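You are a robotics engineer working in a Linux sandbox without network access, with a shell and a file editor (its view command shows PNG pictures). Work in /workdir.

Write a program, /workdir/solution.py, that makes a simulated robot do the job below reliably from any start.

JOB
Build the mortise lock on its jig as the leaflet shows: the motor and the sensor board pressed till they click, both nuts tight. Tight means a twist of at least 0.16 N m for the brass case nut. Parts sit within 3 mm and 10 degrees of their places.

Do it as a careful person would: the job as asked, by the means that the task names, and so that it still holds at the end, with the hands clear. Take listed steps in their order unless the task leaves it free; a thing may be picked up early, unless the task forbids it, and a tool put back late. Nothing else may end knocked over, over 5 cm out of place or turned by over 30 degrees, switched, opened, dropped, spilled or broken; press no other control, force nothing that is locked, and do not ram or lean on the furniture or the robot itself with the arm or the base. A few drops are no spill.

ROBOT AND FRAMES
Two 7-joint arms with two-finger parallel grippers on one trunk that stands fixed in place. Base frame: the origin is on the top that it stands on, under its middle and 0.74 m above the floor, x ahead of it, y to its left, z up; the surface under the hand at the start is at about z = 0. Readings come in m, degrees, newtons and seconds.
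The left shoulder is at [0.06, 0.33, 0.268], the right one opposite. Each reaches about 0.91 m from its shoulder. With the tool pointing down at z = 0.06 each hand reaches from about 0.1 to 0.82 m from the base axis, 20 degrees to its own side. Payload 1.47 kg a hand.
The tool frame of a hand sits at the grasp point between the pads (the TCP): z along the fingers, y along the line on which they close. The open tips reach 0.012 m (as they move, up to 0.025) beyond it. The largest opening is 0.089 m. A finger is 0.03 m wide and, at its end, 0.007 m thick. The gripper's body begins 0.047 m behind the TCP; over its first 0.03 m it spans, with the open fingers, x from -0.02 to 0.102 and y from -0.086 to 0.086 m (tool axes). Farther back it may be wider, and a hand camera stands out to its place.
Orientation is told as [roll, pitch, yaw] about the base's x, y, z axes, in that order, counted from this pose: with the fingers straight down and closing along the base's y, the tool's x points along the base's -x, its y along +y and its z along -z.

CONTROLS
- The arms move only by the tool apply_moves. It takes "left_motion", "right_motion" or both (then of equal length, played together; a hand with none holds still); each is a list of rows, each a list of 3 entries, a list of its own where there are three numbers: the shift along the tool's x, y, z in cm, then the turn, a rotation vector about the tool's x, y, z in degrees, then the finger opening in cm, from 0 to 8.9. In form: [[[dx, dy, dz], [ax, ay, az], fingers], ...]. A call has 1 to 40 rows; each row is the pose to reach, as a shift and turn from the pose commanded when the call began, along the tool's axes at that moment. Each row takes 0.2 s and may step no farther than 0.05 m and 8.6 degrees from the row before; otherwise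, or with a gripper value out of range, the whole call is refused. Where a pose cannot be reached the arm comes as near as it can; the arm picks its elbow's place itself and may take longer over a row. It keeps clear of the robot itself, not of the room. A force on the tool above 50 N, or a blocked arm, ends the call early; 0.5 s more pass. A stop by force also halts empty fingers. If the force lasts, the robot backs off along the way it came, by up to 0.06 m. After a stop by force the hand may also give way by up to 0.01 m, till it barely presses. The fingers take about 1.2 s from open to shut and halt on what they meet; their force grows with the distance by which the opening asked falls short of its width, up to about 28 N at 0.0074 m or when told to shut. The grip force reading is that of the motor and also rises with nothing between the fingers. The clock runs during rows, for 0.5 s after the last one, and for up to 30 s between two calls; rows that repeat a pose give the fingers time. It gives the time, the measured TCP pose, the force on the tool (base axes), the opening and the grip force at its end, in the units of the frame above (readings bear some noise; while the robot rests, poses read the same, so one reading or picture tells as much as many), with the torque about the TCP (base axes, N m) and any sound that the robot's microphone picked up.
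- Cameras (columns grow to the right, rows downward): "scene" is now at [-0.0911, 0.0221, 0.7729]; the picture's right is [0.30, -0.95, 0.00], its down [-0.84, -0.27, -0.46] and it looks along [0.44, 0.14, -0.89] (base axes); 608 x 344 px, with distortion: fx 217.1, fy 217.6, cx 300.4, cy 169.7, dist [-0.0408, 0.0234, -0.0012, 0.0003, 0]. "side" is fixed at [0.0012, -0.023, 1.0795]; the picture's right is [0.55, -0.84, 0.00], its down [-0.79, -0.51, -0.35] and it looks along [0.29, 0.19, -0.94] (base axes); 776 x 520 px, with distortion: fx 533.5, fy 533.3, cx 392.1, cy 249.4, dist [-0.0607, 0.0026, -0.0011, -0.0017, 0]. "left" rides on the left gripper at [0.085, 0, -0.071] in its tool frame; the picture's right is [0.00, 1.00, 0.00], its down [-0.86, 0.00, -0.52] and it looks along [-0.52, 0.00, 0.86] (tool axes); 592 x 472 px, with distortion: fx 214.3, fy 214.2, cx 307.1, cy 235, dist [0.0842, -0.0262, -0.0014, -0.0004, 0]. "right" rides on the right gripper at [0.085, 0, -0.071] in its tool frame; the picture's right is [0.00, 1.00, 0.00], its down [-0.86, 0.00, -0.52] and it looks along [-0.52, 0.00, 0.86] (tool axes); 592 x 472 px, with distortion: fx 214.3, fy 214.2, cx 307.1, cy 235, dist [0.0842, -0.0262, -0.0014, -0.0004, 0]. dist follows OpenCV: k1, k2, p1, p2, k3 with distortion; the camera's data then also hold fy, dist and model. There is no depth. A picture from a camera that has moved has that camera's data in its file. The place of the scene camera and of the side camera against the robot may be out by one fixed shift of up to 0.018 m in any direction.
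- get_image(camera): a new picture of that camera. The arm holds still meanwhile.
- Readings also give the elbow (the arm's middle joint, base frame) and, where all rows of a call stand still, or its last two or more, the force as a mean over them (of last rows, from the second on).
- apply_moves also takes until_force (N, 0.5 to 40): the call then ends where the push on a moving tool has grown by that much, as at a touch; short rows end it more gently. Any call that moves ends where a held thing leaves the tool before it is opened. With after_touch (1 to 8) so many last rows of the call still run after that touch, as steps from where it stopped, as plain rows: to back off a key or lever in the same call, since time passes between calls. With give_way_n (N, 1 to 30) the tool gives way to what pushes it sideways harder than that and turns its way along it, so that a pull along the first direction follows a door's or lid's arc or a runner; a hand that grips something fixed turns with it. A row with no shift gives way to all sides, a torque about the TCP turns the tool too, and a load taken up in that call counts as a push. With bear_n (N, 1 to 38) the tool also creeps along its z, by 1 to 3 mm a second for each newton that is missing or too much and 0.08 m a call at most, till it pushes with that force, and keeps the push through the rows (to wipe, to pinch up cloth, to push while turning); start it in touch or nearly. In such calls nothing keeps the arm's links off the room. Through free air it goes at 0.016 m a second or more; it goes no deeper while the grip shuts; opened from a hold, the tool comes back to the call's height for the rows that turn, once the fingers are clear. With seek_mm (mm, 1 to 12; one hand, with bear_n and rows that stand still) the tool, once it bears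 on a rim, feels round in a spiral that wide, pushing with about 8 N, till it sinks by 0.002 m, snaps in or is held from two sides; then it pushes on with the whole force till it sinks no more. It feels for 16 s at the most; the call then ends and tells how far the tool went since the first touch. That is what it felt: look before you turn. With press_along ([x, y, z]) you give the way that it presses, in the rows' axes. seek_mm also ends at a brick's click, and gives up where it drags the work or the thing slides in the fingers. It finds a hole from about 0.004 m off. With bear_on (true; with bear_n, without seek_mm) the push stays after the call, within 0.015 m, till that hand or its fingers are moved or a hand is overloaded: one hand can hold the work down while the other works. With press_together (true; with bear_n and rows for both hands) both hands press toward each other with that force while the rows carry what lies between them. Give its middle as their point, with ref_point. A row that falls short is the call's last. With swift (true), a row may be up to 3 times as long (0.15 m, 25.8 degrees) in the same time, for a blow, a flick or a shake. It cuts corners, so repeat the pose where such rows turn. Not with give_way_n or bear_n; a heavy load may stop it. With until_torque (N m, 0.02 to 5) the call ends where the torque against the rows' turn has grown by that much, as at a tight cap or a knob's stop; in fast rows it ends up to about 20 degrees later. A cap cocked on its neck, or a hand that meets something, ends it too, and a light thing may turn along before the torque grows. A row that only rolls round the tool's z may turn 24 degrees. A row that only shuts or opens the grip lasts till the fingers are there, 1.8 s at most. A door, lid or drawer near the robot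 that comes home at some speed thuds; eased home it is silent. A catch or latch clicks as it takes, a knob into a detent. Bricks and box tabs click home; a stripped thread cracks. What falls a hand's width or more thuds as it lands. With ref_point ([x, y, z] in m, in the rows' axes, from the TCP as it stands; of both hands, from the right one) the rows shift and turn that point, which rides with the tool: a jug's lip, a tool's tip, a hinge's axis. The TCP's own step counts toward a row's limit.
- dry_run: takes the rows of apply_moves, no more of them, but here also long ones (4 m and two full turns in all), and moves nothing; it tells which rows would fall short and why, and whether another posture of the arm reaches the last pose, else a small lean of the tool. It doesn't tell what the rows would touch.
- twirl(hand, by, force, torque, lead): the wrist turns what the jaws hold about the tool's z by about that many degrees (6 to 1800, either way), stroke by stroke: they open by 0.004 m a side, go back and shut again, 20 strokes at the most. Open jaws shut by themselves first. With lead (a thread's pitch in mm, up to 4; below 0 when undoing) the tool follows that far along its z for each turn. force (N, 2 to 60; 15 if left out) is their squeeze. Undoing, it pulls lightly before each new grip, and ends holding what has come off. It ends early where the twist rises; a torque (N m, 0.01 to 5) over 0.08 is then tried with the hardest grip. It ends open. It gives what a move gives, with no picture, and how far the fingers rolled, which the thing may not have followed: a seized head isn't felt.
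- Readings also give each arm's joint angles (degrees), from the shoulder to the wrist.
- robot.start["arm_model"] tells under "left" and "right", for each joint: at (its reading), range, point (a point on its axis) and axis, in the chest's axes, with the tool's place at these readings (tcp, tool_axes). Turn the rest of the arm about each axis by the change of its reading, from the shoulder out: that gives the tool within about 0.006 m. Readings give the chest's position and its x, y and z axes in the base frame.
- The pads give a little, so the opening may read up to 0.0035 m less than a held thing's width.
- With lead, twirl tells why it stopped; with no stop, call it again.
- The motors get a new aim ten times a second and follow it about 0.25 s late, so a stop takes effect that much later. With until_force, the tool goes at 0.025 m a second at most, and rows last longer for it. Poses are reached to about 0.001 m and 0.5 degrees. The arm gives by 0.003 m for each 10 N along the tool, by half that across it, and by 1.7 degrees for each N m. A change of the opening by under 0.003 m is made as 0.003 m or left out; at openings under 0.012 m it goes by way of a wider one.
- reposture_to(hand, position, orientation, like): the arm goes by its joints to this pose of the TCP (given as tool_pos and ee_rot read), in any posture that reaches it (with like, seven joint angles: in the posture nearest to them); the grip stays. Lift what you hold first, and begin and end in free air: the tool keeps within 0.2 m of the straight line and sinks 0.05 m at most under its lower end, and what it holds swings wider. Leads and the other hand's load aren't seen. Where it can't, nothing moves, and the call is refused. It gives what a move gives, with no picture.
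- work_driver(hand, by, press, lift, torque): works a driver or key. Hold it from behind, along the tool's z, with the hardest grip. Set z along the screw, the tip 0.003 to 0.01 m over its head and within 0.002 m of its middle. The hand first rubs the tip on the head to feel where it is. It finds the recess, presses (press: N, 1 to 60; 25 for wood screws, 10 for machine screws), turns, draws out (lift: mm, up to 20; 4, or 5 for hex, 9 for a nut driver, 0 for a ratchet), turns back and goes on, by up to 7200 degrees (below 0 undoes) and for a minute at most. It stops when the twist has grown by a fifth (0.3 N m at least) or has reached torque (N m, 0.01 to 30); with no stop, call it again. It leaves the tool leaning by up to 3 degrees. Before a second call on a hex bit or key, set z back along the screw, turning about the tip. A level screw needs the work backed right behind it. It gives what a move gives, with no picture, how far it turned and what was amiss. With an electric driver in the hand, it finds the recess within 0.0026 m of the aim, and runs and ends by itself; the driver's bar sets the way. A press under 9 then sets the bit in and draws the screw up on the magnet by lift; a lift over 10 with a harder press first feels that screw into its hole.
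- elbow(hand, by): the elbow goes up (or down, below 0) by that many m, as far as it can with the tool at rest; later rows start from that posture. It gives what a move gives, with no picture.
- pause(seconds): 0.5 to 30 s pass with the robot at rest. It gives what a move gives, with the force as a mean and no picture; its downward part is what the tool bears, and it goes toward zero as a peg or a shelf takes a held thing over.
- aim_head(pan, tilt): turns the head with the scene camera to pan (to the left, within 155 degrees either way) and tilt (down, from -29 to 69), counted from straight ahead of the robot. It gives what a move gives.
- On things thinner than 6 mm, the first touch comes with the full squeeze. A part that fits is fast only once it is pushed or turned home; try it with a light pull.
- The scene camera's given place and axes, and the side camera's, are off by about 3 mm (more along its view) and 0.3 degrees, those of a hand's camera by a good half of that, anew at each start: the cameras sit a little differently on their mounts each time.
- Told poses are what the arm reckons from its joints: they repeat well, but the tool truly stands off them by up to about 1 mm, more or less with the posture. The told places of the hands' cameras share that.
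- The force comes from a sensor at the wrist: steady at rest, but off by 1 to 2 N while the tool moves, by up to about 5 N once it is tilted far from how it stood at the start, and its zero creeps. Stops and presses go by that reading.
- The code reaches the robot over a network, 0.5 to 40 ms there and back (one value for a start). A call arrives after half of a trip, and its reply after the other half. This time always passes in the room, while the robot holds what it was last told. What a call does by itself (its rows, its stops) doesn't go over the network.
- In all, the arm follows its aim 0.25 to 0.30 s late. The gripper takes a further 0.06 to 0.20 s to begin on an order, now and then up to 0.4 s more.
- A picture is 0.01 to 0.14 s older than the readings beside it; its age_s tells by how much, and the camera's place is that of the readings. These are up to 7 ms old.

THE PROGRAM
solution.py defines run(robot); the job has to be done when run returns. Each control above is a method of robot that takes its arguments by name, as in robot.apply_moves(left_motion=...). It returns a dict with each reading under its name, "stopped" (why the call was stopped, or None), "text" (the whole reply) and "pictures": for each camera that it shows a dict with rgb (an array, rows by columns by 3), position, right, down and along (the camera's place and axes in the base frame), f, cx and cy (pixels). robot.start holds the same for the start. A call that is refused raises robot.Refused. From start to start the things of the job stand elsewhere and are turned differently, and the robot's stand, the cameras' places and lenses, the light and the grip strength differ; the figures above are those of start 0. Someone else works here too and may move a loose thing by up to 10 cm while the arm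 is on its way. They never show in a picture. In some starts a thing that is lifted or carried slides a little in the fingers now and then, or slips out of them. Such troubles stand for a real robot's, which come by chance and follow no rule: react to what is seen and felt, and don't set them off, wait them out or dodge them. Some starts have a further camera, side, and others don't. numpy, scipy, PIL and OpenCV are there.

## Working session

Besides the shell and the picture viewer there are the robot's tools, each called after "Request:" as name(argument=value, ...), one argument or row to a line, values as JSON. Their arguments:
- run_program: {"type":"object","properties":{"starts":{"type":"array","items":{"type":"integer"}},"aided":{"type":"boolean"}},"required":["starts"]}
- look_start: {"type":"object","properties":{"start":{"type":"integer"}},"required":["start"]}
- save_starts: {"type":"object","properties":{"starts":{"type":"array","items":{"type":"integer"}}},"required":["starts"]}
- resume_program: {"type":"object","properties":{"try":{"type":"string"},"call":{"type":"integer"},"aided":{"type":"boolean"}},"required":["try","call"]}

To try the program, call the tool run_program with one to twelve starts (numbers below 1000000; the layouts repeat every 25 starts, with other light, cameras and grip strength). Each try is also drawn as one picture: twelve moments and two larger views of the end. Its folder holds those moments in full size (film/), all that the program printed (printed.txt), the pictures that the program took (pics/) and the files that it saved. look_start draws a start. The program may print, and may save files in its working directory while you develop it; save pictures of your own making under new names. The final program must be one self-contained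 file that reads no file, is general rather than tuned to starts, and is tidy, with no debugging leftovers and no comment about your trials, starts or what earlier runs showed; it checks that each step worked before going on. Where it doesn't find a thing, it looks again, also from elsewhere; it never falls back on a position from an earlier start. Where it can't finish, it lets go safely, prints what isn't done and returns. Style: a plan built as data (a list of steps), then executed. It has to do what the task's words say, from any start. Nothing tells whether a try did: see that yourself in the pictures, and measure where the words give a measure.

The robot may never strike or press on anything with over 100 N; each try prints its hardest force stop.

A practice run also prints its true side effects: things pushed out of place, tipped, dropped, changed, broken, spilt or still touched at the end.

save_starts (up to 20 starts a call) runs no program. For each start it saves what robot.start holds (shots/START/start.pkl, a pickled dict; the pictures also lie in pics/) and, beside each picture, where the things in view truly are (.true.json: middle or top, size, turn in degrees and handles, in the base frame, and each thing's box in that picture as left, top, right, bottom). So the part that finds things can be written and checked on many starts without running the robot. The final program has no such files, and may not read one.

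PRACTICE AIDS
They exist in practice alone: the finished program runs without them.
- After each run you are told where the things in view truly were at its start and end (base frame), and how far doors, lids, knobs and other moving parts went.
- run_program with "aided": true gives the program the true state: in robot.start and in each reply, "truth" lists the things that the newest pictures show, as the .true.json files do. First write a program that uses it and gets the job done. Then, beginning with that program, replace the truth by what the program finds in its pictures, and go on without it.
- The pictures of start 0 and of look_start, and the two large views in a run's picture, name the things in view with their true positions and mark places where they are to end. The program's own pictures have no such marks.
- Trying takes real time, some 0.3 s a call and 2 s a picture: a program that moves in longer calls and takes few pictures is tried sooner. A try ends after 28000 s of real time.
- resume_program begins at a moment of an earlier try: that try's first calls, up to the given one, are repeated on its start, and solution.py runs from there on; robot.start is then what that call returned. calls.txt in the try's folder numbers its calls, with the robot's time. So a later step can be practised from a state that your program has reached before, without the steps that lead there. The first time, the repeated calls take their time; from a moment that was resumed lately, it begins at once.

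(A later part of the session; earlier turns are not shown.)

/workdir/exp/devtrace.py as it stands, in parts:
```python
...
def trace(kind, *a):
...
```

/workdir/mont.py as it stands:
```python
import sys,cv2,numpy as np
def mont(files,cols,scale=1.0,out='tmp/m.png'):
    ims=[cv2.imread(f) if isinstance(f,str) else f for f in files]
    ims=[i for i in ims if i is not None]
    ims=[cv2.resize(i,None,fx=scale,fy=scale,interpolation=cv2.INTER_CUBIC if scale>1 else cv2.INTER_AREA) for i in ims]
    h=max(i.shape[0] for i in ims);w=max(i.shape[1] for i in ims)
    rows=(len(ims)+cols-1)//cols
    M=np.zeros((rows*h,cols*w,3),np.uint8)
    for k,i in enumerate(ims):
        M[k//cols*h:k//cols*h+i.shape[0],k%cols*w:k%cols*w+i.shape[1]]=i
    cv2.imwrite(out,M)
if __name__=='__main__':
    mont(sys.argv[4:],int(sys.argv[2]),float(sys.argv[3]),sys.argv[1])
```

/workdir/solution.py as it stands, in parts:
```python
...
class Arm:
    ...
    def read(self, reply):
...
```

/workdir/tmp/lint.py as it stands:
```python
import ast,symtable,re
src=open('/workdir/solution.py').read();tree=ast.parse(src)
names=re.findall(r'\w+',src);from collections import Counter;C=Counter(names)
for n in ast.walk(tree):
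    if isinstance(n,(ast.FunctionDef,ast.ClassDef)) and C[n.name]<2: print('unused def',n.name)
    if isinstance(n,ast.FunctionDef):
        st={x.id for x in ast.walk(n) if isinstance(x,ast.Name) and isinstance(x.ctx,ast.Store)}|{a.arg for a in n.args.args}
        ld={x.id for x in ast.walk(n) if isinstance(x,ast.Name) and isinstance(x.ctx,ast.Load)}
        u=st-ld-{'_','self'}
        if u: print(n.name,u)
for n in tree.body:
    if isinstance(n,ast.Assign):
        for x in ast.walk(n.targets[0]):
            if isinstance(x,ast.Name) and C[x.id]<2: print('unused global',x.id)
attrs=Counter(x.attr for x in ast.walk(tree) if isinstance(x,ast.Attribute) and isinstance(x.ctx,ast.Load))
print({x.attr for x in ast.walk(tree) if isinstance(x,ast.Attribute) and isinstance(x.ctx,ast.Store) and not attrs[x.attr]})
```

```bash
cd /workdir && ls src && grep -n "attempt" src/*.py; grep -n "\.t\b" src/*.py dev.py | head; sed -n 1750,2045p solution.py
```

```text
a_geom.py
b_edges.py
c_models.py
d_find.py
e_arm.py
f_plan.py
g_bench.py
h_job.py
src/h_job.py:357:    def attempt(self, step, part):
src/h_job.py:447:        for attempt in range(16):
src/h_job.py:448:            trace('step', self, step, attempt)
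src/h_job.py:454:                if self.attempt(step, part):
src/b_edges.py:79:        self.edge, self.t, self.points = edge[keep], t[keep], points[keep]
dev.py:36:            s=Sites(v,shape,C,width);S.append(s);J=np.zeros((len(s.t),n))
dev.py:38:                dp=dv[shape.i[s.edge]]*(1-s.t[:,None])+dv[shape.j[s.edge]]*s.t[:,None]
        fit.pose = about(middle, fit.x) @ arm.hold
        return fit

    def watch_hold(self, arm, views):
        """Measures the held part anew; tells whether it has slid down in the fingers."""
        shape, view, spin = arm.held.shape, views[-1], bool(arm.held.period)
        fit = self.see_held(arm, views, [0.05, 0.05, 0.05, 0, 0.2, 0.2 * spin])
        starts = [[0, 0, z, 0, pitch, 0] for z in (0, 2.5, 5, 8, 11) for pitch in (0, -7, 7)]
        slid = max((self.see_held(arm, views, [0.2, 0.1, 4, 0, 5, 0.5 * spin], 5, x) for x in starts),
                   key=lambda f: f.match)
        before, after = (view.pixels(apply(view.tool @ T, shape.facets[0])) for T in (arm.hold, slid.pose))
        sunk = (apply(slid.pose, shape.centre) - apply(arm.hold, shape.centre))[2]
        better = slid.match - fit.match > max(0.12, 27 / (slid.length + 1))
        sure = better and norm(after - before, axis=1).mean() > 2.5 and sunk > 1
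        arm.hold = slid.pose if sure and self.slides < 3 else fit.pose
        return arm.hold is slid.pose

    def let_go(self, arm):
        arm.held.pose, arm.held = arm.tool @ arm.hold, None
        arm.set_gap(arm.width + 4.5)
        arm.go(raised(arm.aim, 6), step=3)
        self.draw_back(arm, 26, arm.gap)

    def spots(self, arm):
        """Places of bare mat with room around them, the nearest to the held part first."""
        part, here = arm.held, (arm.aim @ arm.hold)[:2, 3]
        radius = norm(part.shape.points - part.shape.centre, axis=1).max()
        distances = cdist(self.table[:, :2], [arm.base, *COLUMNS.values()])
        spots = self.table[(self.table[:, 2] > radius + 14) & (distances[:, 0] < 560) & (distances.min(1) > 240), :2]
        rings = np.concatenate([disc(0, 0, r) for r in np.linspace(0, 1, 5)])
        for thing in self.known(part):
            margin = 80 if thing.tall or thing is self.part else 16
            points = (spots[:, None] + rings * (radius + margin)).reshape(-1, 2)
            spots = spots[thing.clearance(level(points, 1.0)).reshape(-1, len(rings)).min(1) > 4]
        return sorted(spots, key=lambda xy: norm(xy - here))

    def lay_outs(self, arm):
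        """Poses of the held part on free spots, as upright as may be and easily taken again, each with the tool's."""
        part = arm.held
        _, rest, release = best_rest(part, inv(arm.hold), arm.width)
        for xy in self.spots(arm)[:60:4]:
            options = []
            for turn in range(0, 360, 30):
                part.pose = pose(*xy, 0, turn) @ rest
                tool = pose(*xy, 0, turn) @ release @ inv(arm.hold)
                cost = abs(arm.wrist(tool) - arm.wrist(arm.aim)) / 90 + arm.strain(tool)
                cost += self.straddle(part, tool, arm.width)[0]
                if cost < np.inf and part is self.part and part.period:
                    cost += min((way.cost for way in self.ways(self.step, part)), default=20)
                options.append((cost, part.pose, tool))
            for cost, lying, tool in sorted(options, key=lambda option: option[0]):
                if cost < np.inf and arm.reaches([pose(z=30) @ tool, tool, raised(tool, 30)]):
                    yield lying, tool
                    break

    def vacant(self, arm, lying):
        """Tells from a picture whether the mat is still bare where the held part is to lie."""
        view, shape = self.look(arm), arm.held.shape
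        cover_up(view, view.free, shape.solids, view.tool @ arm.hold, 8)
        spots = apply(lying, shape.facets[0][::10])[:, None, :2] + disc(0, 0, 10, 8)
        uv = view.pixels(level(spots.reshape(-1, 2), 0.0))[None]
        seen = view.look_up(view.free, uv) > 0
        taken = (view.look_up(colour_image(view, 'mat'), uv)[seen] < 0.2).sum() / (seen.sum() + 20)
        return taken < 0.1

    def set_down(self, arm):
        """Lays the held part on the mat; an early touch counts as the mat once it has come at two spots."""
        part, touches = arm.held, []
        for lying, tool in self.lay_outs(arm):
            with contextlib.suppress(NoWay):
                self.travel(arm, self.lifted(arm, pose(z=30) @ tool))
                if not self.vacant(arm, lying):
                    continue
                arm.feel(pose(z=25) @ tool, pose(z=6) @ tool, step=4) or arm.feel(pose(z=-1.5) @ tool)
                early = arm.tool[2, 3] - tool[2, 3]
                if early < 3 or any(abs(early - touch) < 1.5 for touch in touches):
                    self.let_go(arm)
                    part.lay(lying)
                    return
                touches.append(early)
                arm.go(pose(z=30) @ tool)
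        raise Setback(f'there is no place for the {part.name}')

    def height(self, arm):
        """How high the held part is over the floor of the case."""
        return (inv(self.jig.pose) @ arm.tool @ arm.hold)[2, 3]

    def lower(self, step, way):
        """Carries the held part over its seat and feels it down, a little aside each time that it catches."""
        arm, low, (x, y, _) = way.arm, step.seat[2] + step.drop, step.seat

        def tool_for(dx, dy, height):
            return upright(self.jig.pose @ pose(x + dx, y + dy, height, way.turn)) @ inv(arm.hold)

        views = self.two_looks(arm, tool_for(0, 0, low), POST_TOP + 6 - low)
        self.see_jig(views)
        if self.watch_hold(arm, views):
            self.slides += 1
            tool = tool_for(0, 0, low)
            if (step.finish == 'screw' or norm(split(tool)[2]) > 15 or self.room([tool], arm.width + 4, arm.held) < 0.2
                    or not arm.reaches([pose(z=30) @ tool, tool])):
                raise Setback(f'the {arm.held.name} has slid too far in the fingers')
        top = max(self.height(arm), POST_TOP + 2)
        for dx, dy in ((0, 0), (0, -0.4), (0.8, 0), (-0.8, 0), (0, -1.0), (0, 0.8), (1.6, -0.3), (-1.6, -0.3)):
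            stops = [tool_for(dx, dy, top)]
            if step.shy:
                stops = [tool_for(dx, dy - 1.3, top), tool_for(dx, dy - 1.3, step.shy + 1), tool_for(dx, dy, step.shy)]
            for force in (5, 10):
                arm.feel(*stops, tool_for(dx, dy, low - (0 if step.drop else 2)), force=force)
                if self.height(arm) < low + step.proud:
                    return
                stops = []
            top = max(self.height(arm) + 4, (step.shy or 0) + 4)
            arm.go(pose(z=top - self.height(arm)) @ arm.aim)
        raise Setback(f'the {arm.held.name} does not go into its seat')

    def place(self, arm, step, part):
        """Lets the part go in its seat; tells whether it is seen there."""
        self.let_go(arm)
        return self.check(arm, step, part)

    def press(self, arm, step, part):
        """Presses on the part with the shut fingers, harder and harder, until it clicks."""
        (x, y, _), yaw, _ = split(arm.aim)
        top = hand_pose(x, y, self.seat(step)[2, 3] + part.shape.high[2] + tip_reach(0), yaw)
        self.let_go(arm)
        over = arm.aim
        arm.set_gap(0)
        for _ in range(3):
            if 'snap' not in arm.heard:
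                arm.feel(raised(top, 8), step=4) or arm.feel(raised(top, -3))
                while 'snap' not in arm.heard and arm.force[2] < 46 and arm.aim[2, 3] > top[2, 3] - 22:
                    arm.push(np.clip((48 - arm.force[2]) / 3.3, 0.5, 3))
                    if arm.reply['stopped']:
                        break
                arm.go(raised(top, 6), over, step=4)
        if 'snap' not in arm.heard:
            raise Setback(f'the {part.name} does not click')
        return True

    def screw(self, arm, step, part):
        """Runs the nut down its post until it is tight; tells whether it is seen down on the cover."""
        start, turns, rolled = arm.aim, self.height(arm) - step.seat[2], 0.0
        part.pose, arm.held = self.seat(step), None
        while rolled < 360 * (turns + 5):
            stopped = arm.twirl(1800, force=15, torque=NUT_TORQUE, lead=1.0)
            rolled += max(arm.reply['fingers rolled'], 100)
            if stopped:
                break
            arm.go(pose(z=arm.tool[2, 3] - start[2, 3]) @ start)
        arm.go(raised(arm.aim, 6), step=3)
        if not (stopped and 'torque asked' in stopped):
            raise Setback(f'the {part.name} does not get tight')
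        self.tight = True
        return self.check(arm, step, part)

    def check(self, arm, step, part):
        """Tells from two pictures whether a part sits in its seat."""
        self.draw_back(arm, 0, max(arm.gap, 50))
        views = self.glance(arm, [arm.aim, arm.aim @ pose(x=-65)])
        seat = self.seat(step)
        others = [(thing.shape, thing.pose) for thing in (self.jig, *self.fitted)]
        fit = fit_pose(part.shape.behind(seat, others), views, seat, [1, 1, 1, 2, 2, 3 if part.period else 0], 5)
        part.pose = fit.pose
        if fit.match > 0.3 and self.seated(step, part):
            return True
        part.lose()
        return False

    def seated(self, step, part, proud=0.0):
        """Tells whether a part lies in its seat, or at most so much over it."""
        return any(part.alike(part.pose, pose(z=z) @ self.seat(step), 2.7, 8) for z in np.arange(0, proud + 0.1))

    def attempt(self, step, part):
        """Brings a part a stage nearer to its seat; tells whether it sits there."""
        self.unwind(self.working)
        if part.pose is None:
            self.hunt(part, self.seat(step))
            if self.seated(step, part) and (step.finish == 'place' or self.tight):
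                return True
        way = self.choose(part, self.ways(step, part), step)
        if way is None:
            self.rearrange(part)
            return False
        threaded = step.finish == 'screw' and self.seated(step, part, step.proud)
        if not self.grip(part, way):
            return False
        if not threaded:
            self.lift(way.arm)
            self.lower(step, way)
        return getattr(self, step.finish)(way.arm, step, part)

    def rearrange(self, part):
        """Lays a part so that it can be taken for its seat; failing that, moves a neighbour or rakes the part out."""
        points = apply(part.pose, part.shape.facets[0])
        gaps = {other: other.clearance(points).min() for other in self.known(part, *self.fitted)
                if other.name in [step.part for step in PLAN] and not other.stand}
        neighbours = sorted((other for other in gaps if gaps[other] < 50), key=gaps.get)
        remedies = [functools.partial(self.move, thing, 24 * (thing is part)) for thing in (part, *neighbours)]
        remedies.insert(0 if len(self.misses) % 3 == 2 else len(remedies), functools.partial(self.rake, part))
        if not any(remedy() for remedy in remedies):
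            raise Setback(f'there is no way to take the {part.name}')

    def move(self, part, effort):
        """Tries to take a part and lay it on free mat; tells whether there is a way to."""
        ways, stood = [], part.stands
        for phase in [np.zeros(3), *np.random.default_rng(len(self.misses)).random((effort, 3))]:
            if sum(way.cost < 16 for way in ways) < 10:
                ways += self.rough_ways(part, phase)
        way = self.choose(part, ways)
        if way and self.grip(part, way):
            self.lift(way.arm)
            self.set_down(way.arm)
            if not (stood and part.stands):
                part.lose()
        return way is not None

    def rake(self, part):
        """Draws a part along the mat with the bar, which then goes back; tells whether there is a way to."""
        bar, arm = self.loose('bar'), min(self.arms, key=lambda arm: arm.polar(part.pose[:3, 3])[0])
        if bar.pose is None:
            self.hunt(bar, None)
        if bar is part or not (way := self.choose(bar, [way for way in self.ways(PLAN[-1], bar) if way.arm is arm])):
            return False
        if not self.grip(bar, way):
            return True
        origin = arm.aim
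        self.lift(arm)
        if way := self.choose(part, self.rakes(arm, part)):
            tool = part.pose @ way.tool
            self.misses.append(tool)
            self.travel(arm, self.lifted(arm, tool, 20))
            part.lose()
            self.descend(arm, tool)
            if arm.feel(pose(*STROKE * way.stroke) @ arm.aim, step=3, force=3):
                # A round part wedges under a leaning bar, and rolls on if that rises as it goes.
                arm.feel(pose(*20 * way.stroke[:2], 12) @ arm.aim, step=3, force=8)
            arm.go(self.lifted(arm, arm.aim, 30), step=15)
        self.travel(arm, self.lifted(arm, pose(z=30) @ origin))
        if self.descend(arm, origin) > 3:
            raise Setback('the bar does not go back to its place')
        self.let_go(arm)
        bar.lay(bar.pose)
        return way is not None

    def recover(self):
        """Draws the working hand back into free air, and lays down what it still holds."""
        arm = self.working
        if arm.held and arm.opening < SHUT:
            arm.held.pose, arm.held.last, arm.held = None, arm.tool @ arm.hold, None
        if arm.held:
            arm.width = arm.opening
        elif arm.gap == 0:
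            arm.set_gap(arm.opening + 5)
        goals = self.lifted(arm, arm.aim, 30), self.lifted(arm, pose(z=20) @ arm.aim)
        arm.go(next((goal for goal in goals if arm.reaches([goal])), arm.aim), step=8)
        if arm.held:
            self.set_down(arm)

    def build(self, step):
        """Fits the step's part; after a setback it is looked for anew."""
        part = self.loose(step.part)
        self.step, self.part, self.misses, self.slides, self.tight, trouble = step, part, [], 0, False, None
        for attempt in range(16):
            try:
                if trouble:
                    self.recover()
                    part.lose()
                trouble = None
                if self.attempt(step, part):
                    self.fitted[part], part.pose = pose(*step.seat), self.seat(step)
                    return
            except self.troubles as setback:
                trouble = setback
        raise Setback(trouble or f'the {part.name} does not stay in its seat')

    def withdraw(self):
        """Empties the working hand and parks it."""
        for _ in range(3):
            with contextlib.suppress(*self.troubles):
                self.recover()
                self.travel(self.working, PARKED[self.working.side])
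                return


def run(robot):
    job, steps = Job(robot), list(PLAN)
    try:
        job.survey()
        while steps:
            job.build(steps[0])
            steps.pop(0)
    except job.troubles as setback:
        print(f'Stopped because {setback}. Not fitted: {", ".join(step.part for step in steps)}.')
    if job.working:
        job.withdraw()
```

```bash
cd /workdir && cp -r src tmp/src_034b && python - <<'E'
import re
p='src/h_job.py';s=open(p).read()
s=s.replace("for attempt in range(16):","for _ in range(16):").replace("trace('step', self, step, attempt)","trace('step', self, step, _)")
open(p,'w').write(s)
p='src/b_edges.py';s=open(p).read()
s=s.replace("self.edge, self.t, self.points = edge[keep], t[keep], points[keep]","self.edge, self.points = edge[keep], points[keep]")
open(p,'w').write(s)
E
python build.py final && python tmp/lint.py; grep -n "trace\|truth\|open(" solution.py | head; python -c "import solution"; sed -n 700,1250p solution.py
```

```text
2045 lines
_candidates {'row'}
set()
864:        """How well each of many poses covers the part's traces, and keeps above the table."""
879:        """Unlike poses that cover the traces around a place, starting from rests on the table."""
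1533:        """The best fit of a part in close pictures of a place; a trace far from their middle is followed."""
                         for yaw in np.arange(0, 360, self.period or 7.5) for roll in np.arange(0, 360, self.roll)])

    def righted(self, placement):
        """The most upright of the poses that look the same."""
        poses = placement @ self.twins
        return poses[(poses[:, 2, 2] - 0.1 * np.abs(poses[:, 2, 0])).argmax()]

    def rest_tilts(self):
        return np.array([tilt_of(self.righted(rest)) for rest in self.shape.rests])

    def lay(self, placement):
        """Takes a pose as its own; one that is about upright is taken as just that."""
        self.pose = self.righted(placement)
        if tilt_of(self.pose) < 7:
            x, y, z = apply(self.pose, self.shape.middle) - apply(pose(yaw=yaw_of(self.pose)), self.shape.middle)
            self.foot = z if z > 2.5 else 0.0
            self.pose = pose(x, y, self.foot, yaw_of(self.pose))

    def alike(self, one, other, distance, angle):
        """Tells whether two of its poses look the same, to within a distance and an angle."""
        turns = np.einsum('ij,nij->n', one[:3, :3], (other @ self.twins)[:, :3, :3])
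        return (norm(apply(one, self.shape.middle) - apply(other, self.shape.middle)) < distance
                and turns.max() > 1 + 2 * np.cos(np.radians(angle)))

    @property
    def stands(self):
        return self.pose is not None and tilt_of(self.pose) < 0.01 and abs(self.pose[2, 3] - self.foot) < 3

    def near(self, low, high):
        """Tells whether it may come within 50 mm of a box."""
        middle = apply(self.pose, self.shape.middle)
        half = np.abs(self.pose[:3, :3]) @ (self.shape.high - self.shape.middle)
        return np.maximum(low - middle - half, middle - half - high).max() < 50

    def clearance(self, points):
        return self.shape.clearance(apply(inv(self.pose), points), inv(self.pose)[:3, 2])


class Search:
    """Looks for things in one set of pictures."""

    def __init__(self, views):
        self.views, self.charts = views, {}

    def find(self, thing, others, hints=(), allowed=None):
        """The best fit of a thing that keeps clear of the others, at allowed points; hints are poses worth trying."""
        self.charts = {z: self.charts.get(z) or Chart(self.views, z) for z in np.add(thing.levels, thing.foot)}
        charts, shape, best = list(self.charts.values()), thing.shape, Fit()
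        prior, reach = ([10, 10, 0, 0, 0, 4], 12) if thing.large else ([4, 4, 0, 0, 0, 8 if thing.period else 0], 6)
        candidates = self._candidates(charts, thing, charts[0].taken(others), allowed)
        top = max((score for score, _ in candidates), default=0.0)
        for score, guess in [(max(top, 0.5), upright(hint)) for hint in hints] + candidates:
            guess[2, 3] = thing.foot
            views = clearest(self.views, shape, guess, 6 if thing.large else 3)
            if not views:
                continue
            fit = fit_pose(shape, views, guess, prior, reach)
            fit = fit_pose(shape, views, fit.pose, prior, reach / 2 + 1)
            middle = apply(fit.pose, [[*shape.middle[:2], shape.high[2] / 2]])
            colour = colour_match(views, shape, fit.pose) if not thing.tall else 1.0
            fit.worth = score * colour * fit.match ** 2
            if fit.worth > best.worth and min(other.clearance(middle)[0] for other in others) > 0:
                best = fit
        return best if best.worth > (0.01 if thing.large else 0.035) else Fit()

    @staticmethod
    def _candidates(charts, thing, taken, allowed):
        """The places and turns at which a thing's stencil best fits the charts."""
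        (groups, ring), chart = stencil(thing.shape), charts[0]
        unknown = taken | (chart.weight == 0)
        inside = {c: np.min([np.where(k.weight > 0, k.layer(c), chart.layer(c)) * (1 - 0.8 * k.layer('mat', True))
                             for k in charts], 0) for c in groups}
        key = min(groups, key=lambda c: inside[c].sum())
        around = np.max([chart.layer(g, True) for g in thing.ground], 0) if thing.ground else 1 - inside[key]
        anchor = groups[key][norm(groups[key] - groups[key].mean(0), axis=1).argmin(), :2]
        radius = norm(thing.shape.points[:, :2] - anchor, axis=1).max()
        stride, margin = int(1 + radius / 45), int((radius + 40) / chart.CELL)
        free = chart.table & ~taken
        likely = ndimage.maximum_filter((inside[key] > 0.25) & free, int(radius / 2) if thing.large else 1) & free
        seeds = np.argwhere(likely[::stride, ::stride]) * stride
        if allowed and len(seeds):
            seeds = seeds[allowed(chart.corner + chart.CELL * seeds)]
        if not len(seeds):
            return []

        def evidence(fit, doubt, blind):
            fit = np.pad(np.where(unknown, blind, fit), margin, constant_values=blind)
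            return np.log(doubt + (1 - doubt) * fit).astype(np.float32).ravel()

        tests = [(points, evidence(inside[c], 0.08, 0.3) / len(groups)) for c, points in groups.items()]
        tests.append((ring, evidence(around, 0.15, 0.6)))
        pitch = np.array([chart.size[1] + 2 * margin, 1])
        start, xy, period = (seeds + margin) @ pitch, chart.corner + chart.CELL * seeds, max(thing.period, 1)
        spacing = 15 if radius < 20 else 10 if radius < 60 else 5
        yaws = np.arange(-120, -59, 3) if thing.tall else np.arange(0, period, spacing)
        scores, found = np.ones((len(yaws), len(seeds))), []
        for row, yaw in zip(scores, yaws):
            for points, layer in tests:
                steps = np.round((points[:, :2] - anchor) @ pose(yaw=yaw)[:2, :2].T / chart.CELL).astype(int)
                row *= np.exp(layer[start[:, None] + steps @ pitch].mean(1))
        while len(found) < 6 and scores.max() > max([0.1] + [0.55 * score for score, _ in found]):
            i, j = np.unravel_index(scores.argmax(), scores.shape)
            found.append((scores[i, j], pose(*xy[j], 0, yaws[i]) @ pose(*-anchor)))
            alike = np.abs(wrap(yaws - yaws[i], period)) < 40
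            scores[np.ix_(alike, norm(xy - xy[j], axis=1) < max(10, radius / 2))] = 0
        return found


class Traces:
    """What some pictures show of a part that may lie anywhere and any way up."""

    def __init__(self, views, part, others, hints=()):
        self.views, self.part, self.others, self.random = views, part, others, np.random.default_rng(0)
        self.hints = hints              # poses in which the part may well rest
        points, normals, colours = part.shape.facets
        chosen = self.random.permutation(np.flatnonzero(colours != 'green'))[:150]
        self.samples, self.normals = points[chosen], normals[chosen]
        self.odds = [self._odds(view, set(colours[chosen])) for view in views]

    def _odds(self, view, colours):
        """Log odds, pixel by pixel, that a picture shows the part and not what is known to be there."""
        clear = {}
        for thing in self.others:
            for piece in thing.shape.pieces:
                if piece.colour and not thing.tall:
                    cover_up(view, clear.setdefault(piece.colour, view.free.copy()), [piece], thing.pose, 1)
        usual = {colour: colour_image(view, colour) * (1 - mask) for colour, mask in clear.items()}
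        if 'grey' in usual:
            usual['grey'] *= same_hue(view, usual['grey'] * view.free > 0.5)
        usual = np.max([colour_image(view, 'mat'), *usual.values()], 0)
        own = np.max([colour_image(view, colour) for colour in colours], 0)
        return cv2.blur(np.log((0.3 + 0.7 * own) / (0.15 + 0.85 * usual)) * view.free, (3, 3))

    def odds_at(self, points, normals=None):
        """The mean odds, over the pictures, of a table of points; with normals, each counts by the area it shows."""
        total, weights = np.zeros(points.shape[:-1]), 0.5
        for view, odds in zip(self.views, self.odds):
            uv, rays = view.pixels(points), view.pose[:3, 3] - points
            distance = norm(rays, axis=-1)
            shown = 1 if normals is None else 4 * np.maximum((rays * normals).sum(-1), 0) / distance
            weight = view.look_up(view.free, uv) * (250 / distance) ** 2
            total, weights = total + weight * shown * view.look_up(odds, uv), weights + weight
        return total / weights

    def clearance(self, points):
        return np.min([thing.clearance(points) for thing in self.others if not thing.tall], 0)

    def places(self, spots, count):
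        """The likeliest places around some spots on the table."""
        x, y = (np.arange(a - 30, b + 30, 4.0) for a, b in zip(spots.min(0), spots.max(0)))
        grid = np.stack(np.meshgrid(x, y, np.arange(4.0, 56, 6), indexing='ij'), -1)
        inside = KDTree(spots).query(grid[:, :, 0, :2])[0] < 30
        odds = self.odds_at(grid.reshape(len(x), -1, 3)).reshape(grid.shape[:3]) * inside[..., None]
        size = np.sort(self.part.shape.high - self.part.shape.low)[1]
        gaps = self.clearance(grid[odds > 0])
        odds[odds > 0] *= (gaps > -3) & (np.minimum(gaps, grid[odds > 0, 2]) < 12 + size / 2)
        odds, places = ndimage.gaussian_filter(odds, (size / 16, size / 16, 0.5)), []
        while len(places) < count and odds.max() > 0.15:
            places.append(grid[np.unravel_index(odds.argmax(), odds.shape)])
            odds[norm(grid[:, :, 0, :2] - places[-1][:2], axis=2) < 12 + size] = 0
        return places

    def score(self, poses):
        """How well each of many poses covers the part's traces, and keeps above the table."""
        turns = poses[:, :3, :3].transpose(0, 2, 1)
        points = self.samples @ turns + poses[:, None, :3, 3]
        return self.odds_at(points, self.normals @ turns).mean(1) + 0.2 * np.minimum(points[..., 2].min(1) + 1, 0)

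    def _stir(self, poses, sizes):
        """Poses shifted and turned at random."""
        moved, middles = poses.copy(), poses[:, :3, :3] @ self.part.shape.middle
        steps = self.random.normal(0, sizes, (len(poses), 6))
        spins = Rotation.from_rotvec(steps[:, 3:], degrees=True)
        moved[:, :3, :3] = spins.as_matrix() @ poses[:, :3, :3]
        moved[:, :3, 3] += middles - spins.apply(middles) + steps[:, :3]
        return moved

    def _guesses(self, place, rests, freedom):
        """Unlike poses that cover the traces around a place, starting from rests on the table."""
        freedom = np.array(freedom)
        poses = self._stir(rests[self.random.integers(len(rests), size=200)], freedom * [0, 0, 0, 25, 25, 0])
        poses = self._stir(poses, [0, 0, 0, 0, 0, 1000])
        spots = self.samples[self.random.integers(len(self.samples), size=len(poses))]
        poses[:, :3, 3] += (place - np.einsum('nij,nj->ni', poses[:, :3, :3], spots) - poses[:, :3, 3]) * freedom[:3]
        scores = self.score(poses)
        for size in np.geomspace(6, 0.6, 45):
            moved = self._stir(poses, size * freedom * [1, 1, 1, 2.5, 2.5, 2.5])
            gains = self.score(moved) - scores
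            poses[gains > 0], scores = moved[gains > 0], scores + np.maximum(gains, 0)
            best = np.argsort(-scores)[:int(len(poses) * 0.98)]
            poses, scores = poses[best], scores[best]
        guesses = []
        for T in poses:
            if len(guesses) < 6 and not any(self.part.alike(T, G, 6, 25) for G in guesses):
                guesses.append(T)
        return guesses

    def _support(self, placement):
        """How likely the part is to stay in a pose: it must touch something, and alone it lies low and steady."""
        shape, points = self.part.shape, apply(placement, self.part.shape.facets[0])
        gaps, low = self.clearance(points), points[:, 2].min()
        steady = (shape.rests[:, 2, :3] @ placement[2, :3]).max() > np.cos(np.radians(10))
        alone = np.exp(-(low / 4) ** 2) * (1 if steady else 0.5)
        propped = 0.9 * np.exp(-(max(gaps.min(), 0) / 4) ** 2 - (min(low, 0) / 4) ** 2)
        lowest = (shape.rests[:, 2] @ [*shape.centre, 1]).min() / (apply(placement, shape.centre)[2] - low)
        known = any(self.part.alike(placement, hint, 3, 8) for hint in self.hints)
        return max(max(alone, propped) * (gaps > -2.5).mean() ** 3 * lowest ** 0.15, 0.8 * known)

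    def _settle(self, guess, freedom=(1,) * 6):
        """The fit of the part's edges near a guess, with its worth."""
        shape, fit = self.part.shape, Fit(pose=guess)
        for reach in (6, 4):
            prior = np.maximum(freedom, 0.2) * reach / [2, 2, 2, 0.6, 0.6, 0.6]
            fit = fit_pose(shape, self.views, fit.pose, prior, reach)
        scale = np.mean([v.focal[0] / norm(apply(fit.pose, shape.middle) - v.pose[:3, 3]) for v in self.views])
        shown = fit.length / (scale * len(self.views) * 2 * (shape.high - shape.low).sum())
        score, colour = self.score(fit.pose[None])[0], tint(self.views, shape, fit.pose)
        fit.worth = (max(fit.match - 0.15, 0) * self._support(fit.pose)
                     * np.sqrt(shown * np.sqrt(colour) * np.clip(0.5 + 0.4 * score, 0, None)))
        return fit

    def locate(self, spots):
        """The best fit of the part around some spots; large parts stay right way up."""
        shape = self.part.shape
        rests, fits = shape.rests, [self._settle(hint) for hint in self.hints]
        for place in self.places(spots, 3):
            for some, freedom in ((rests[:1], (1, 1, 0, 0, 0, 1)), (rests[1:], (1, 1, 0, 0, 0, 1)),
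                                  (rests[:1], (1, 1, 1, 0, 0, 1)), (rests[:1], (1,) * 6), (rests, (1,) * 6)):
                fits += [self._settle(guess, freedom) for guess in self._guesses(place, some, freedom)]
        for fit in sorted(fits, key=lambda fit: -fit.worth)[:3]:
            flips = [fit.pose @ about(np.r_[shape.middle[:2], shape.centre[2]], turn) for turn in 180 * np.eye(6)[3:]]
            fits += map(self._settle, [*flips, *self._stir(np.array([fit.pose] * 5), [1.5, 1.5, 1.5, 9, 9, 9])])
        fits = [fit for fit in fits if not self.part.large or tilt_of(fit.pose) < 60]
        return max(fits, key=lambda fit: fit.worth, default=Fit())


# ---------------------------------------------------------------- the hands and their moves

DOWN = np.diag([-1.0, 1.0, -1.0, 1.0])
SHUT, WIDEST = 2.5, 88.0
COLUMNS = {'right': np.array([60.0, -330.0]), 'left': np.array([60.0, 330.0])}


def hand_pose(x, y, z, yaw, lean=(0.0, 0.0)):
    """A tool pose with the fingers down; at yaw 0 they close along y and the camera is toward -x."""
    return twist([x, y, z, *lean, 0.0]) @ pose(yaw=yaw) @ DOWN


def split(tool):
    """The position, yaw and lean that make up a tool pose."""
    up = -tool[:3, 2]
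    axis = np.array([-up[1], up[0]])
< truncated lines 260-266 >
...   return tool @ pose(z=rise / tool[2, 2])


def aloft(tool, height):
    """The tool drawn back a little and then lifted, until it stands at least that high."""
    back = raised(tool, np.clip(height - tool[2, 3], 0, -50 * tool[2, 2]))
    return pose(z=max(height - back[2, 3], 0)) @ back


def tip_reach(opening):
    """How far the fingertips reach beyond the TCP."""
    return np.sqrt(55.0 ** 2 - (opening / 2 - 9) ** 2) - 30


def skin(corners, step, margin):
    """Points on the faces of a convex solid, each with the margin that it needs."""
    return level(thinned(np.r_[corners, surface(corners, step)[:, :3]], step), margin)


@functools.cache
def skin_of(shape):
    """Points on the faces of the box around a shape."""
    return skin(box(*np.c_[shape.low, shape.high].ravel()), 6, 0)[:, :3]


# The hand's solids in the tool's axes, with a spacing and a margin; a finger's are counted from its tip's inner edge.
FINGER = ((box(-15.2, 15.2, 0, 7, -12, 0), 2.6, 0), (box(-15.2, 15.2, 0, 7, -40, -12), 5, 0),
          (box(-8, 8, 7, 14.1, -40, -7), 3.5, 0),
          (np.r_[box(-15, 15, 0, 17, -70, -38), box(-8, 8, 30, 53, -75, -61)], 6, 1))
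PALM = ((np.r_[level(rounded(-21, 30, -44, 44, 15), -47), level(rounded(-25, 33, -54, 54, 15), -57),
               level(rounded(-28, 34, -54, 54, 16), -80), level(rounded(-38, 38, -45, 45, 35), -150)], 10, 2),
        (box(-58, -30, -17, 17, -119, -81), 10, 2), (prism(disc(0, 0, 48, 12), -300, -150), 20, 5),
        (slab([(85, -97), (72, -78), (94, -66), (107, -86)], 12.5), 8, 2),
        (slab([(37, -126), (37, -114), (80, -81), (85, -91)], 5), 10, 2))
FINGER_SKIN, PALM_SKIN = (np.concatenate([skin(*solid) for solid in solids]) for solids in (FINGER, PALM))
FINGER_PIECES = [Piece(corners) for corners, _, _ in FINGER]
# Points on the hand, and how far the robot keeps each from the columns' axes.
GUARDS = np.array([[0, 30, -30, 121], [0, -30, -30, 121], [0, 30, -60, 128], [0, -30, -60, 128],
                   [0, 0, -250, 177], [85, 0, -90, 98]], float)


def finger_poses(opening):
    return [pose(yaw=side) @ pose(0, opening / 2, tip_reach(opening)) for side in (0, 180)]


def hand_skin(opening):
    fingers = [level(apply(T, FINGER_SKIN[:, :3]), FINGER_SKIN[:, 3]) for T in finger_poses(opening)]
    return np.concatenate(fingers + [PALM_SKIN])


class Setback(Exception):
    """Something didn't go as planned; the step can be tried anew."""


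class NoWay(Setback):
    """A hand can't get to a pose, and hasn't set out for it."""


class Arm:
    """One arm with its gripper and camera."""

    def __init__(self, robot, side):
        self.robot, self.side, self.base = robot, side, COLUMNS[side]
        self.home = hand_pose(*self.at(330, 0), 330, 180)
        self.mount = np.eye(4)          # the camera's measured pose against its told one
        self.calibrated = False
        self.held = self.hold = None    # the part in the fingers and its pose in the tool's frame
        self.width = 0.0                # the part's width between the pads
        self.heard = ''
        self.read(robot.start)
        self.aim, self.gap = self.tool, WIDEST

    def read(self, reply):
        turn = np.eye(4)
        turn[:3, :3] = Rotation.from_euler('xyz', reply[f'{self.side}_ee_rot'], degrees=True).as_matrix()
        self.tool = pose(*1000 * np.array(reply[f'{self.side}_tool_pos'])) @ turn @ DOWN
        self.opening = 1000 * reply[f'{self.side}_opening']
        self.force = np.array(reply[f'{self.side}_ft_force'])
        self.joints = reply[f'{self.side}_joint angles']
        self.reply = reply
        self.heard += reply.get('heard') or ''
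        return reply

    def polar(self, point):
        """A point's distance and bearing from the arm's column."""
        offset = point[:2] - self.base
        return norm(offset), np.degrees(np.arctan2(offset[1], offset[0]))

    def wrist(self, tool):
        """A pose's yaw against its bearing; the wrist can't turn through 0."""
        return (split(tool)[1] - self.polar(tool[:3, 3])[1]) % 360

    def strain(self, tool):
        """A cost for how hard a pose is to reach."""
        distance, wrist = self.polar(tool[:3, 3])[0], self.wrist(tool)
        end, guards = min(wrist, 360 - wrist), apply(tool, GUARDS[:, :3])[:, :2]
        spare = (cdist(list(COLUMNS.values()), guards) - GUARDS[:, 3]).min()
        if distance > 800 or end < 8 or spare < -10:
            return np.inf
        return (distance / 400 + max(45 - end, 0) / 15 + max(260 - distance, 0) * max(100 - end, 0) / 2000
                + max(12 - spare, 0) / 5 + max(self.polar(apply(tool, [0, 0, -400]))[0] - 700, 0) / 25)

    @property
    def span(self):
        return self.width if self.held else self.gap

    def at(self, distance, bearing):
        return self.base + distance * np.array([np.cos(np.radians(bearing)), np.sin(np.radians(bearing))])

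    def route(self, start, goal, step=40.0, turn=8.0):
        """Poses from start to goal: round the column if the way is long, and within the wrist's range."""
        (p, yaw0, lean0), (q, yaw1, lean1) = split(start), split(goal)
        (r0, a0), (r1, a1) = self.polar(p), self.polar(q)
        about = 180 + (self.joints[6] * np.sign(self.base[1]) if start is self.aim else 0)
        yaw0, yaw1 = a0 + about + wrap(yaw0 - a0 - about), a1 + (yaw1 - a1) % 360
        curved = norm(q - p) > 120
        length = norm([r1 - r0, max(r0, r1) * np.radians(a1 - a0), q[2] - p[2]]) if curved else norm(q - p)
        count = int(np.ceil(max(length / step, np.hypot(yaw1 - yaw0, norm(lean1 - lean0)) / turn, 1)))
        poses = []
        for t in np.arange(1, count + 1) / count:
            point = p + (q - p) * t
            if curved:
                point[:2] = self.at(r0 + (r1 - r0) * t, a0 + (a1 - a0) * t)
            poses.append(hand_pose(*point, yaw0 + (yaw1 - yaw0) * t, lean0 + (lean1 - lean0) * t))
        return poses

    def course(self, stops, step=40.0, turn=8.0):
        return [T for a, b in zip([self.aim] + stops, stops) for T in self.route(a, b, step, turn)]

    def rows(self, poses):
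        moves = [untwist(inv(self.aim) @ T) for T in poses]
        for before, move in zip(moves, moves[1:]):
            if norm(move[3:] - before[3:]) > 180:
                move[3:] *= 1 - 360 / norm(move[3:])
        return {f'{self.side}_motion': [[(m[:3] / 10).tolist(), m[3:].tolist(), self.gap / 10] for m in moves]}

    def reaches(self, stops):
        poses = self.course(stops, 100, 30)
        answer = self.robot.dry_run(**self.rows(poses[::-1][::len(poses) // 41 + 1][::-1]))['text']
        return 'short' not in answer

    def play(self, poses, **guard):
        """Runs through the poses and tells whether a guard ended the move."""
        for first in range(0, len(poses), 40):
            batch = poses[first:first + 40]
            stopped = self.read(self.robot.apply_moves(**self.rows(batch), **guard))['stopped']
            miss = untwist(inv(batch[-1]) @ self.tool)
            off = norm(miss[:3]) > 5 or norm(miss[3:]) > 3
            if guard and stopped:
                self.aim = min(self.course(batch, 0.25), key=lambda T: norm((T - self.tool)[:3, 3]))
            else:
                self.aim = self.tool if stopped or off else batch[-1] @ twist(0.3 * miss)
            if self.held and not max(self.width - 4, SHUT) < self.opening < self.width + 4:
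                raise Setback(f'the {self.held.name} slipped in the fingers')
            if guard and stopped:
                return True
            if stopped or (off and not guard):
                raise Setback(f'the {self.side} arm did not get through: {stopped}')
        return False

    def go(self, *stops, step=40.0):
        poses = self.course(list(stops), step)
        self.play(poses + poses[-1:])

    def feel(self, *stops, step=1.5, force=4.0):
        """Creeps along the stops and tells whether something was touched on the way."""
        return self.play(self.course(list(stops), step), until_force=force)

    def push(self, depth):
        """Aims deeper into what the hand touches, so that the arm's spring presses on it, and eases any side load."""
        goal = pose(*self.force[:2] / 8, -depth) @ self.aim
        poses = self.course([goal], 1.5)
        stopped = self.read(self.robot.apply_moves(**self.rows(poses + poses[-1:])))['stopped']
        self.aim = self.tool if stopped else goal

    def set_gap(self, gap):
        gap = min(gap, WIDEST)
        if gap != self.gap:
            self.gap = gap
            self.read(self.robot.apply_moves(**self.rows([self.aim])))

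    def twirl(self, by, **how):
        """Turns what is between the fingers, which end open; tells why that stopped, if it did."""
        stopped = self.read(self.robot.twirl(hand=self.side, by=by, **how))['stopped']
        self.aim, self.gap = self.tool, self.opening
        return stopped

    def lift_elbow(self):
        self.read(self.robot.elbow(hand=self.side, by=0.3))

    @property
    def wound_up(self):
        """Tells whether the upper arm or the wrist has turned over, which costs much of the arm's range."""
        return max(abs(self.joints[2]), abs(self.joints[4])) > 90 or self.joints[5] < 0

    def reposture(self):
        """Goes home by the joints, into the plain posture."""
        turn = Rotation.from_matrix((self.home @ DOWN)[:3, :3]).as_euler('xyz', degrees=True)
        self.read(self.robot.reposture_to(hand=self.side, position=(self.home[:3, 3] / 1000).tolist(),
                                          orientation=turn.tolist(), like=[0, 0, 0, 120, 0, 75, 0]))
        self.aim = self.tool

    def picture(self):
        view = View(self.robot.get_image(camera=self.side)['pictures'][self.side])
        view.arm, view.tool, view.pose = self, self.tool, view.told @ self.mount
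        view.free[int(view.centre[1] + 0.73 * view.focal[1]):] = 0
        for finger in finger_poses(self.width if self.held else self.opening):
            cover_up(view, view.free, FINGER_PIECES, self.tool @ finger, 1 if self.calibrated else 5)
        return view


# ---------------------------------------------------------------- the plan

@dataclass
class Grip:
    """A family of ways to hold a part, in the part's frame; the first of each list is the best."""
    width: float
    tips: tuple                 # heights of the fingertips
    shifts: tuple = (0,)        # places along the fingers' width
    turns: tuple = (90,)        # 90 closes along the part's x, 0 along its y
    centre: tuple = (0, 0)
    squares: bool = True        # whether the pads turn the part square to themselves

    def tools(self):
        """Each tool pose with a cost for its rank."""
        ranked = itertools.product(enumerate(self.tips), enumerate(self.shifts), enumerate(self.turns), (0, 180))
        for (i, tips), (j, shift), (k, turn), flip in ranked:
            place = pose(*self.centre, 0, turn) @ pose(shift, 0, tips + tip_reach(self.width), flip)
            yield 0.5 * i + 0.15 * j + 0.15 * k, place @ DOWN


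def pinch(points, shift, tips):
    """Where pads of a given place and depth meet some points: cost, middle and width; None if they can't hold."""
    depth = np.minimum(tips - points[:, 2], 15.2 - np.abs(points[:, 0] - shift))
    if depth.max() < 2:
        return None
    sides = points[depth > -1, 1].min(), points[depth > -1, 1].max()
    width = sides[1] - sides[0]
    for least in (2, 0.5):
        spots = [(depth >= least) & (np.abs(points[:, 1] - side) < 0.5) for side in sides]
        if spots[0].any() and spots[1].any() and 6 < width < WIDEST - 12:
            askew = cdist(*(points[spot][:, ::2] for spot in spots)).min()
            bite = min(depth[spot].max() for spot in spots)
            lever = norm(np.mean([points[spot, ::2].mean(0) for spot in spots], 0))
            # Pads that barely meet the part, or don't face each other across it, may only turn it.
            doubt = 8 + askew / 3 if least < 2 or askew > 1.5 + 0.1 * width else 0
            return 0.3 * max(6 - bite, 0) + lever / 15 + width / 40 + doubt, np.mean(sides), width
    return None


def pinches(part, phase):
    """Grips on a part as it lies: cost, tool pose in the part's frame, and width; the phase shifts their grid."""
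    shape, found = part.shape, []
    turns, leans, shifts = (np.arange(*grid) + grid[2] * share
                            for grid, share in zip(((0, 180, 15), (0, 360, 15), (-40, 41, 5)), phase))
    axes = [(pose(yaw=turn), 0.5 * bool(part.period and turn % 90)) for turn in turns]
    for (axis, skew), lean in itertools.product(axes + [(twist([0, 0, 0, 90, 0, 0]), 0)], leans):
        frame = pose(*shape.centre) @ axis @ twist([0, 0, 0, 0, lean, 0])
        ahead, aside, down, height = (part.pose @ frame)[2] * [1, 1, -1, 1]
        if down < 0.35 or abs(aside) > 0.55:
            continue
        points = apply(inv(frame), shape.facets[0])
        awkward = skew + np.degrees(np.arccos(min(down, 1))) / 25 + 3 * abs(aside)
        for shift in shifts:
            top = points[np.abs(points[:, 0] - shift) < 13, 2].min(initial=99)
            table = (height + shift * ahead - 15.2 * abs(ahead) - 0.4) / down
            for tips in {min(top + bite, table) for bite in (3.4, 6.5, 13, 22)}:
                if hold := pinch(points, shift, tips):
                    cost, middle, width = hold
                    tool = frame @ pose(shift, middle, tips - tip_reach(width))
                    found += [(cost + awkward, tool @ pose(yaw=flip), width) for flip in (0, 180)]
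    return found


def best_rest(part, tool, width):
    """The most upright rest that a hand with this grip can bring a part to: cost, rest, and pose for letting go."""
    shape, tips = part.shape, np.arange(-48, 49, 12)
    poses = shape.rests[:, None] @ np.array([tool @ twist([0, 0, 0, 0, tip, 0]) @ inv(tool) for tip in tips])
    poses[..., :3, 3] = -poses[..., :3, :3] @ shape.centre
    poses[..., 2, 3] = -(poses[..., 2, :3] @ shape.points.T).min(2)
    # A part that is let go tipped settles on its rest, as long as its centre sinks all the way there.
    heights, settles = poses[..., 2, :3] @ shape.centre + poses[..., 2, 3], np.tile(tips == 0, (len(poses), 1))
    for side in (1, -1):
        rising = np.logical_and.accumulate(np.diff(heights[:, 4::side]) > 0.05, axis=1)
        settles[:, 4 + side::side][:, :3] = rising[:, 1:]
    tools, hand = (poses @ tool)[..., 2, :], hand_skin(width + 5)
    leans = np.degrees(np.arccos(np.clip(-tools[..., 2], -1, 1)))
    fit, drops = settles & (leans < 66), np.full(leans.shape, np.inf)
    drops[fit] = np.maximum((2 * hand[:, 3] - tools[fit, :3] @ hand[:, :3].T).max(1) - tools[fit, 3], 0)
    costs = np.where(drops < 4, part.rest_tilts[:, None] / 10 + leans / 25 + drops / 2 + np.abs(tips) / 15, np.inf)
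    best = np.unravel_index(costs.argmin(), costs.shape)
    return costs[best], shape.rests[best[0]], pose(z=min(drops[best], 4)) @ poses[best]
```

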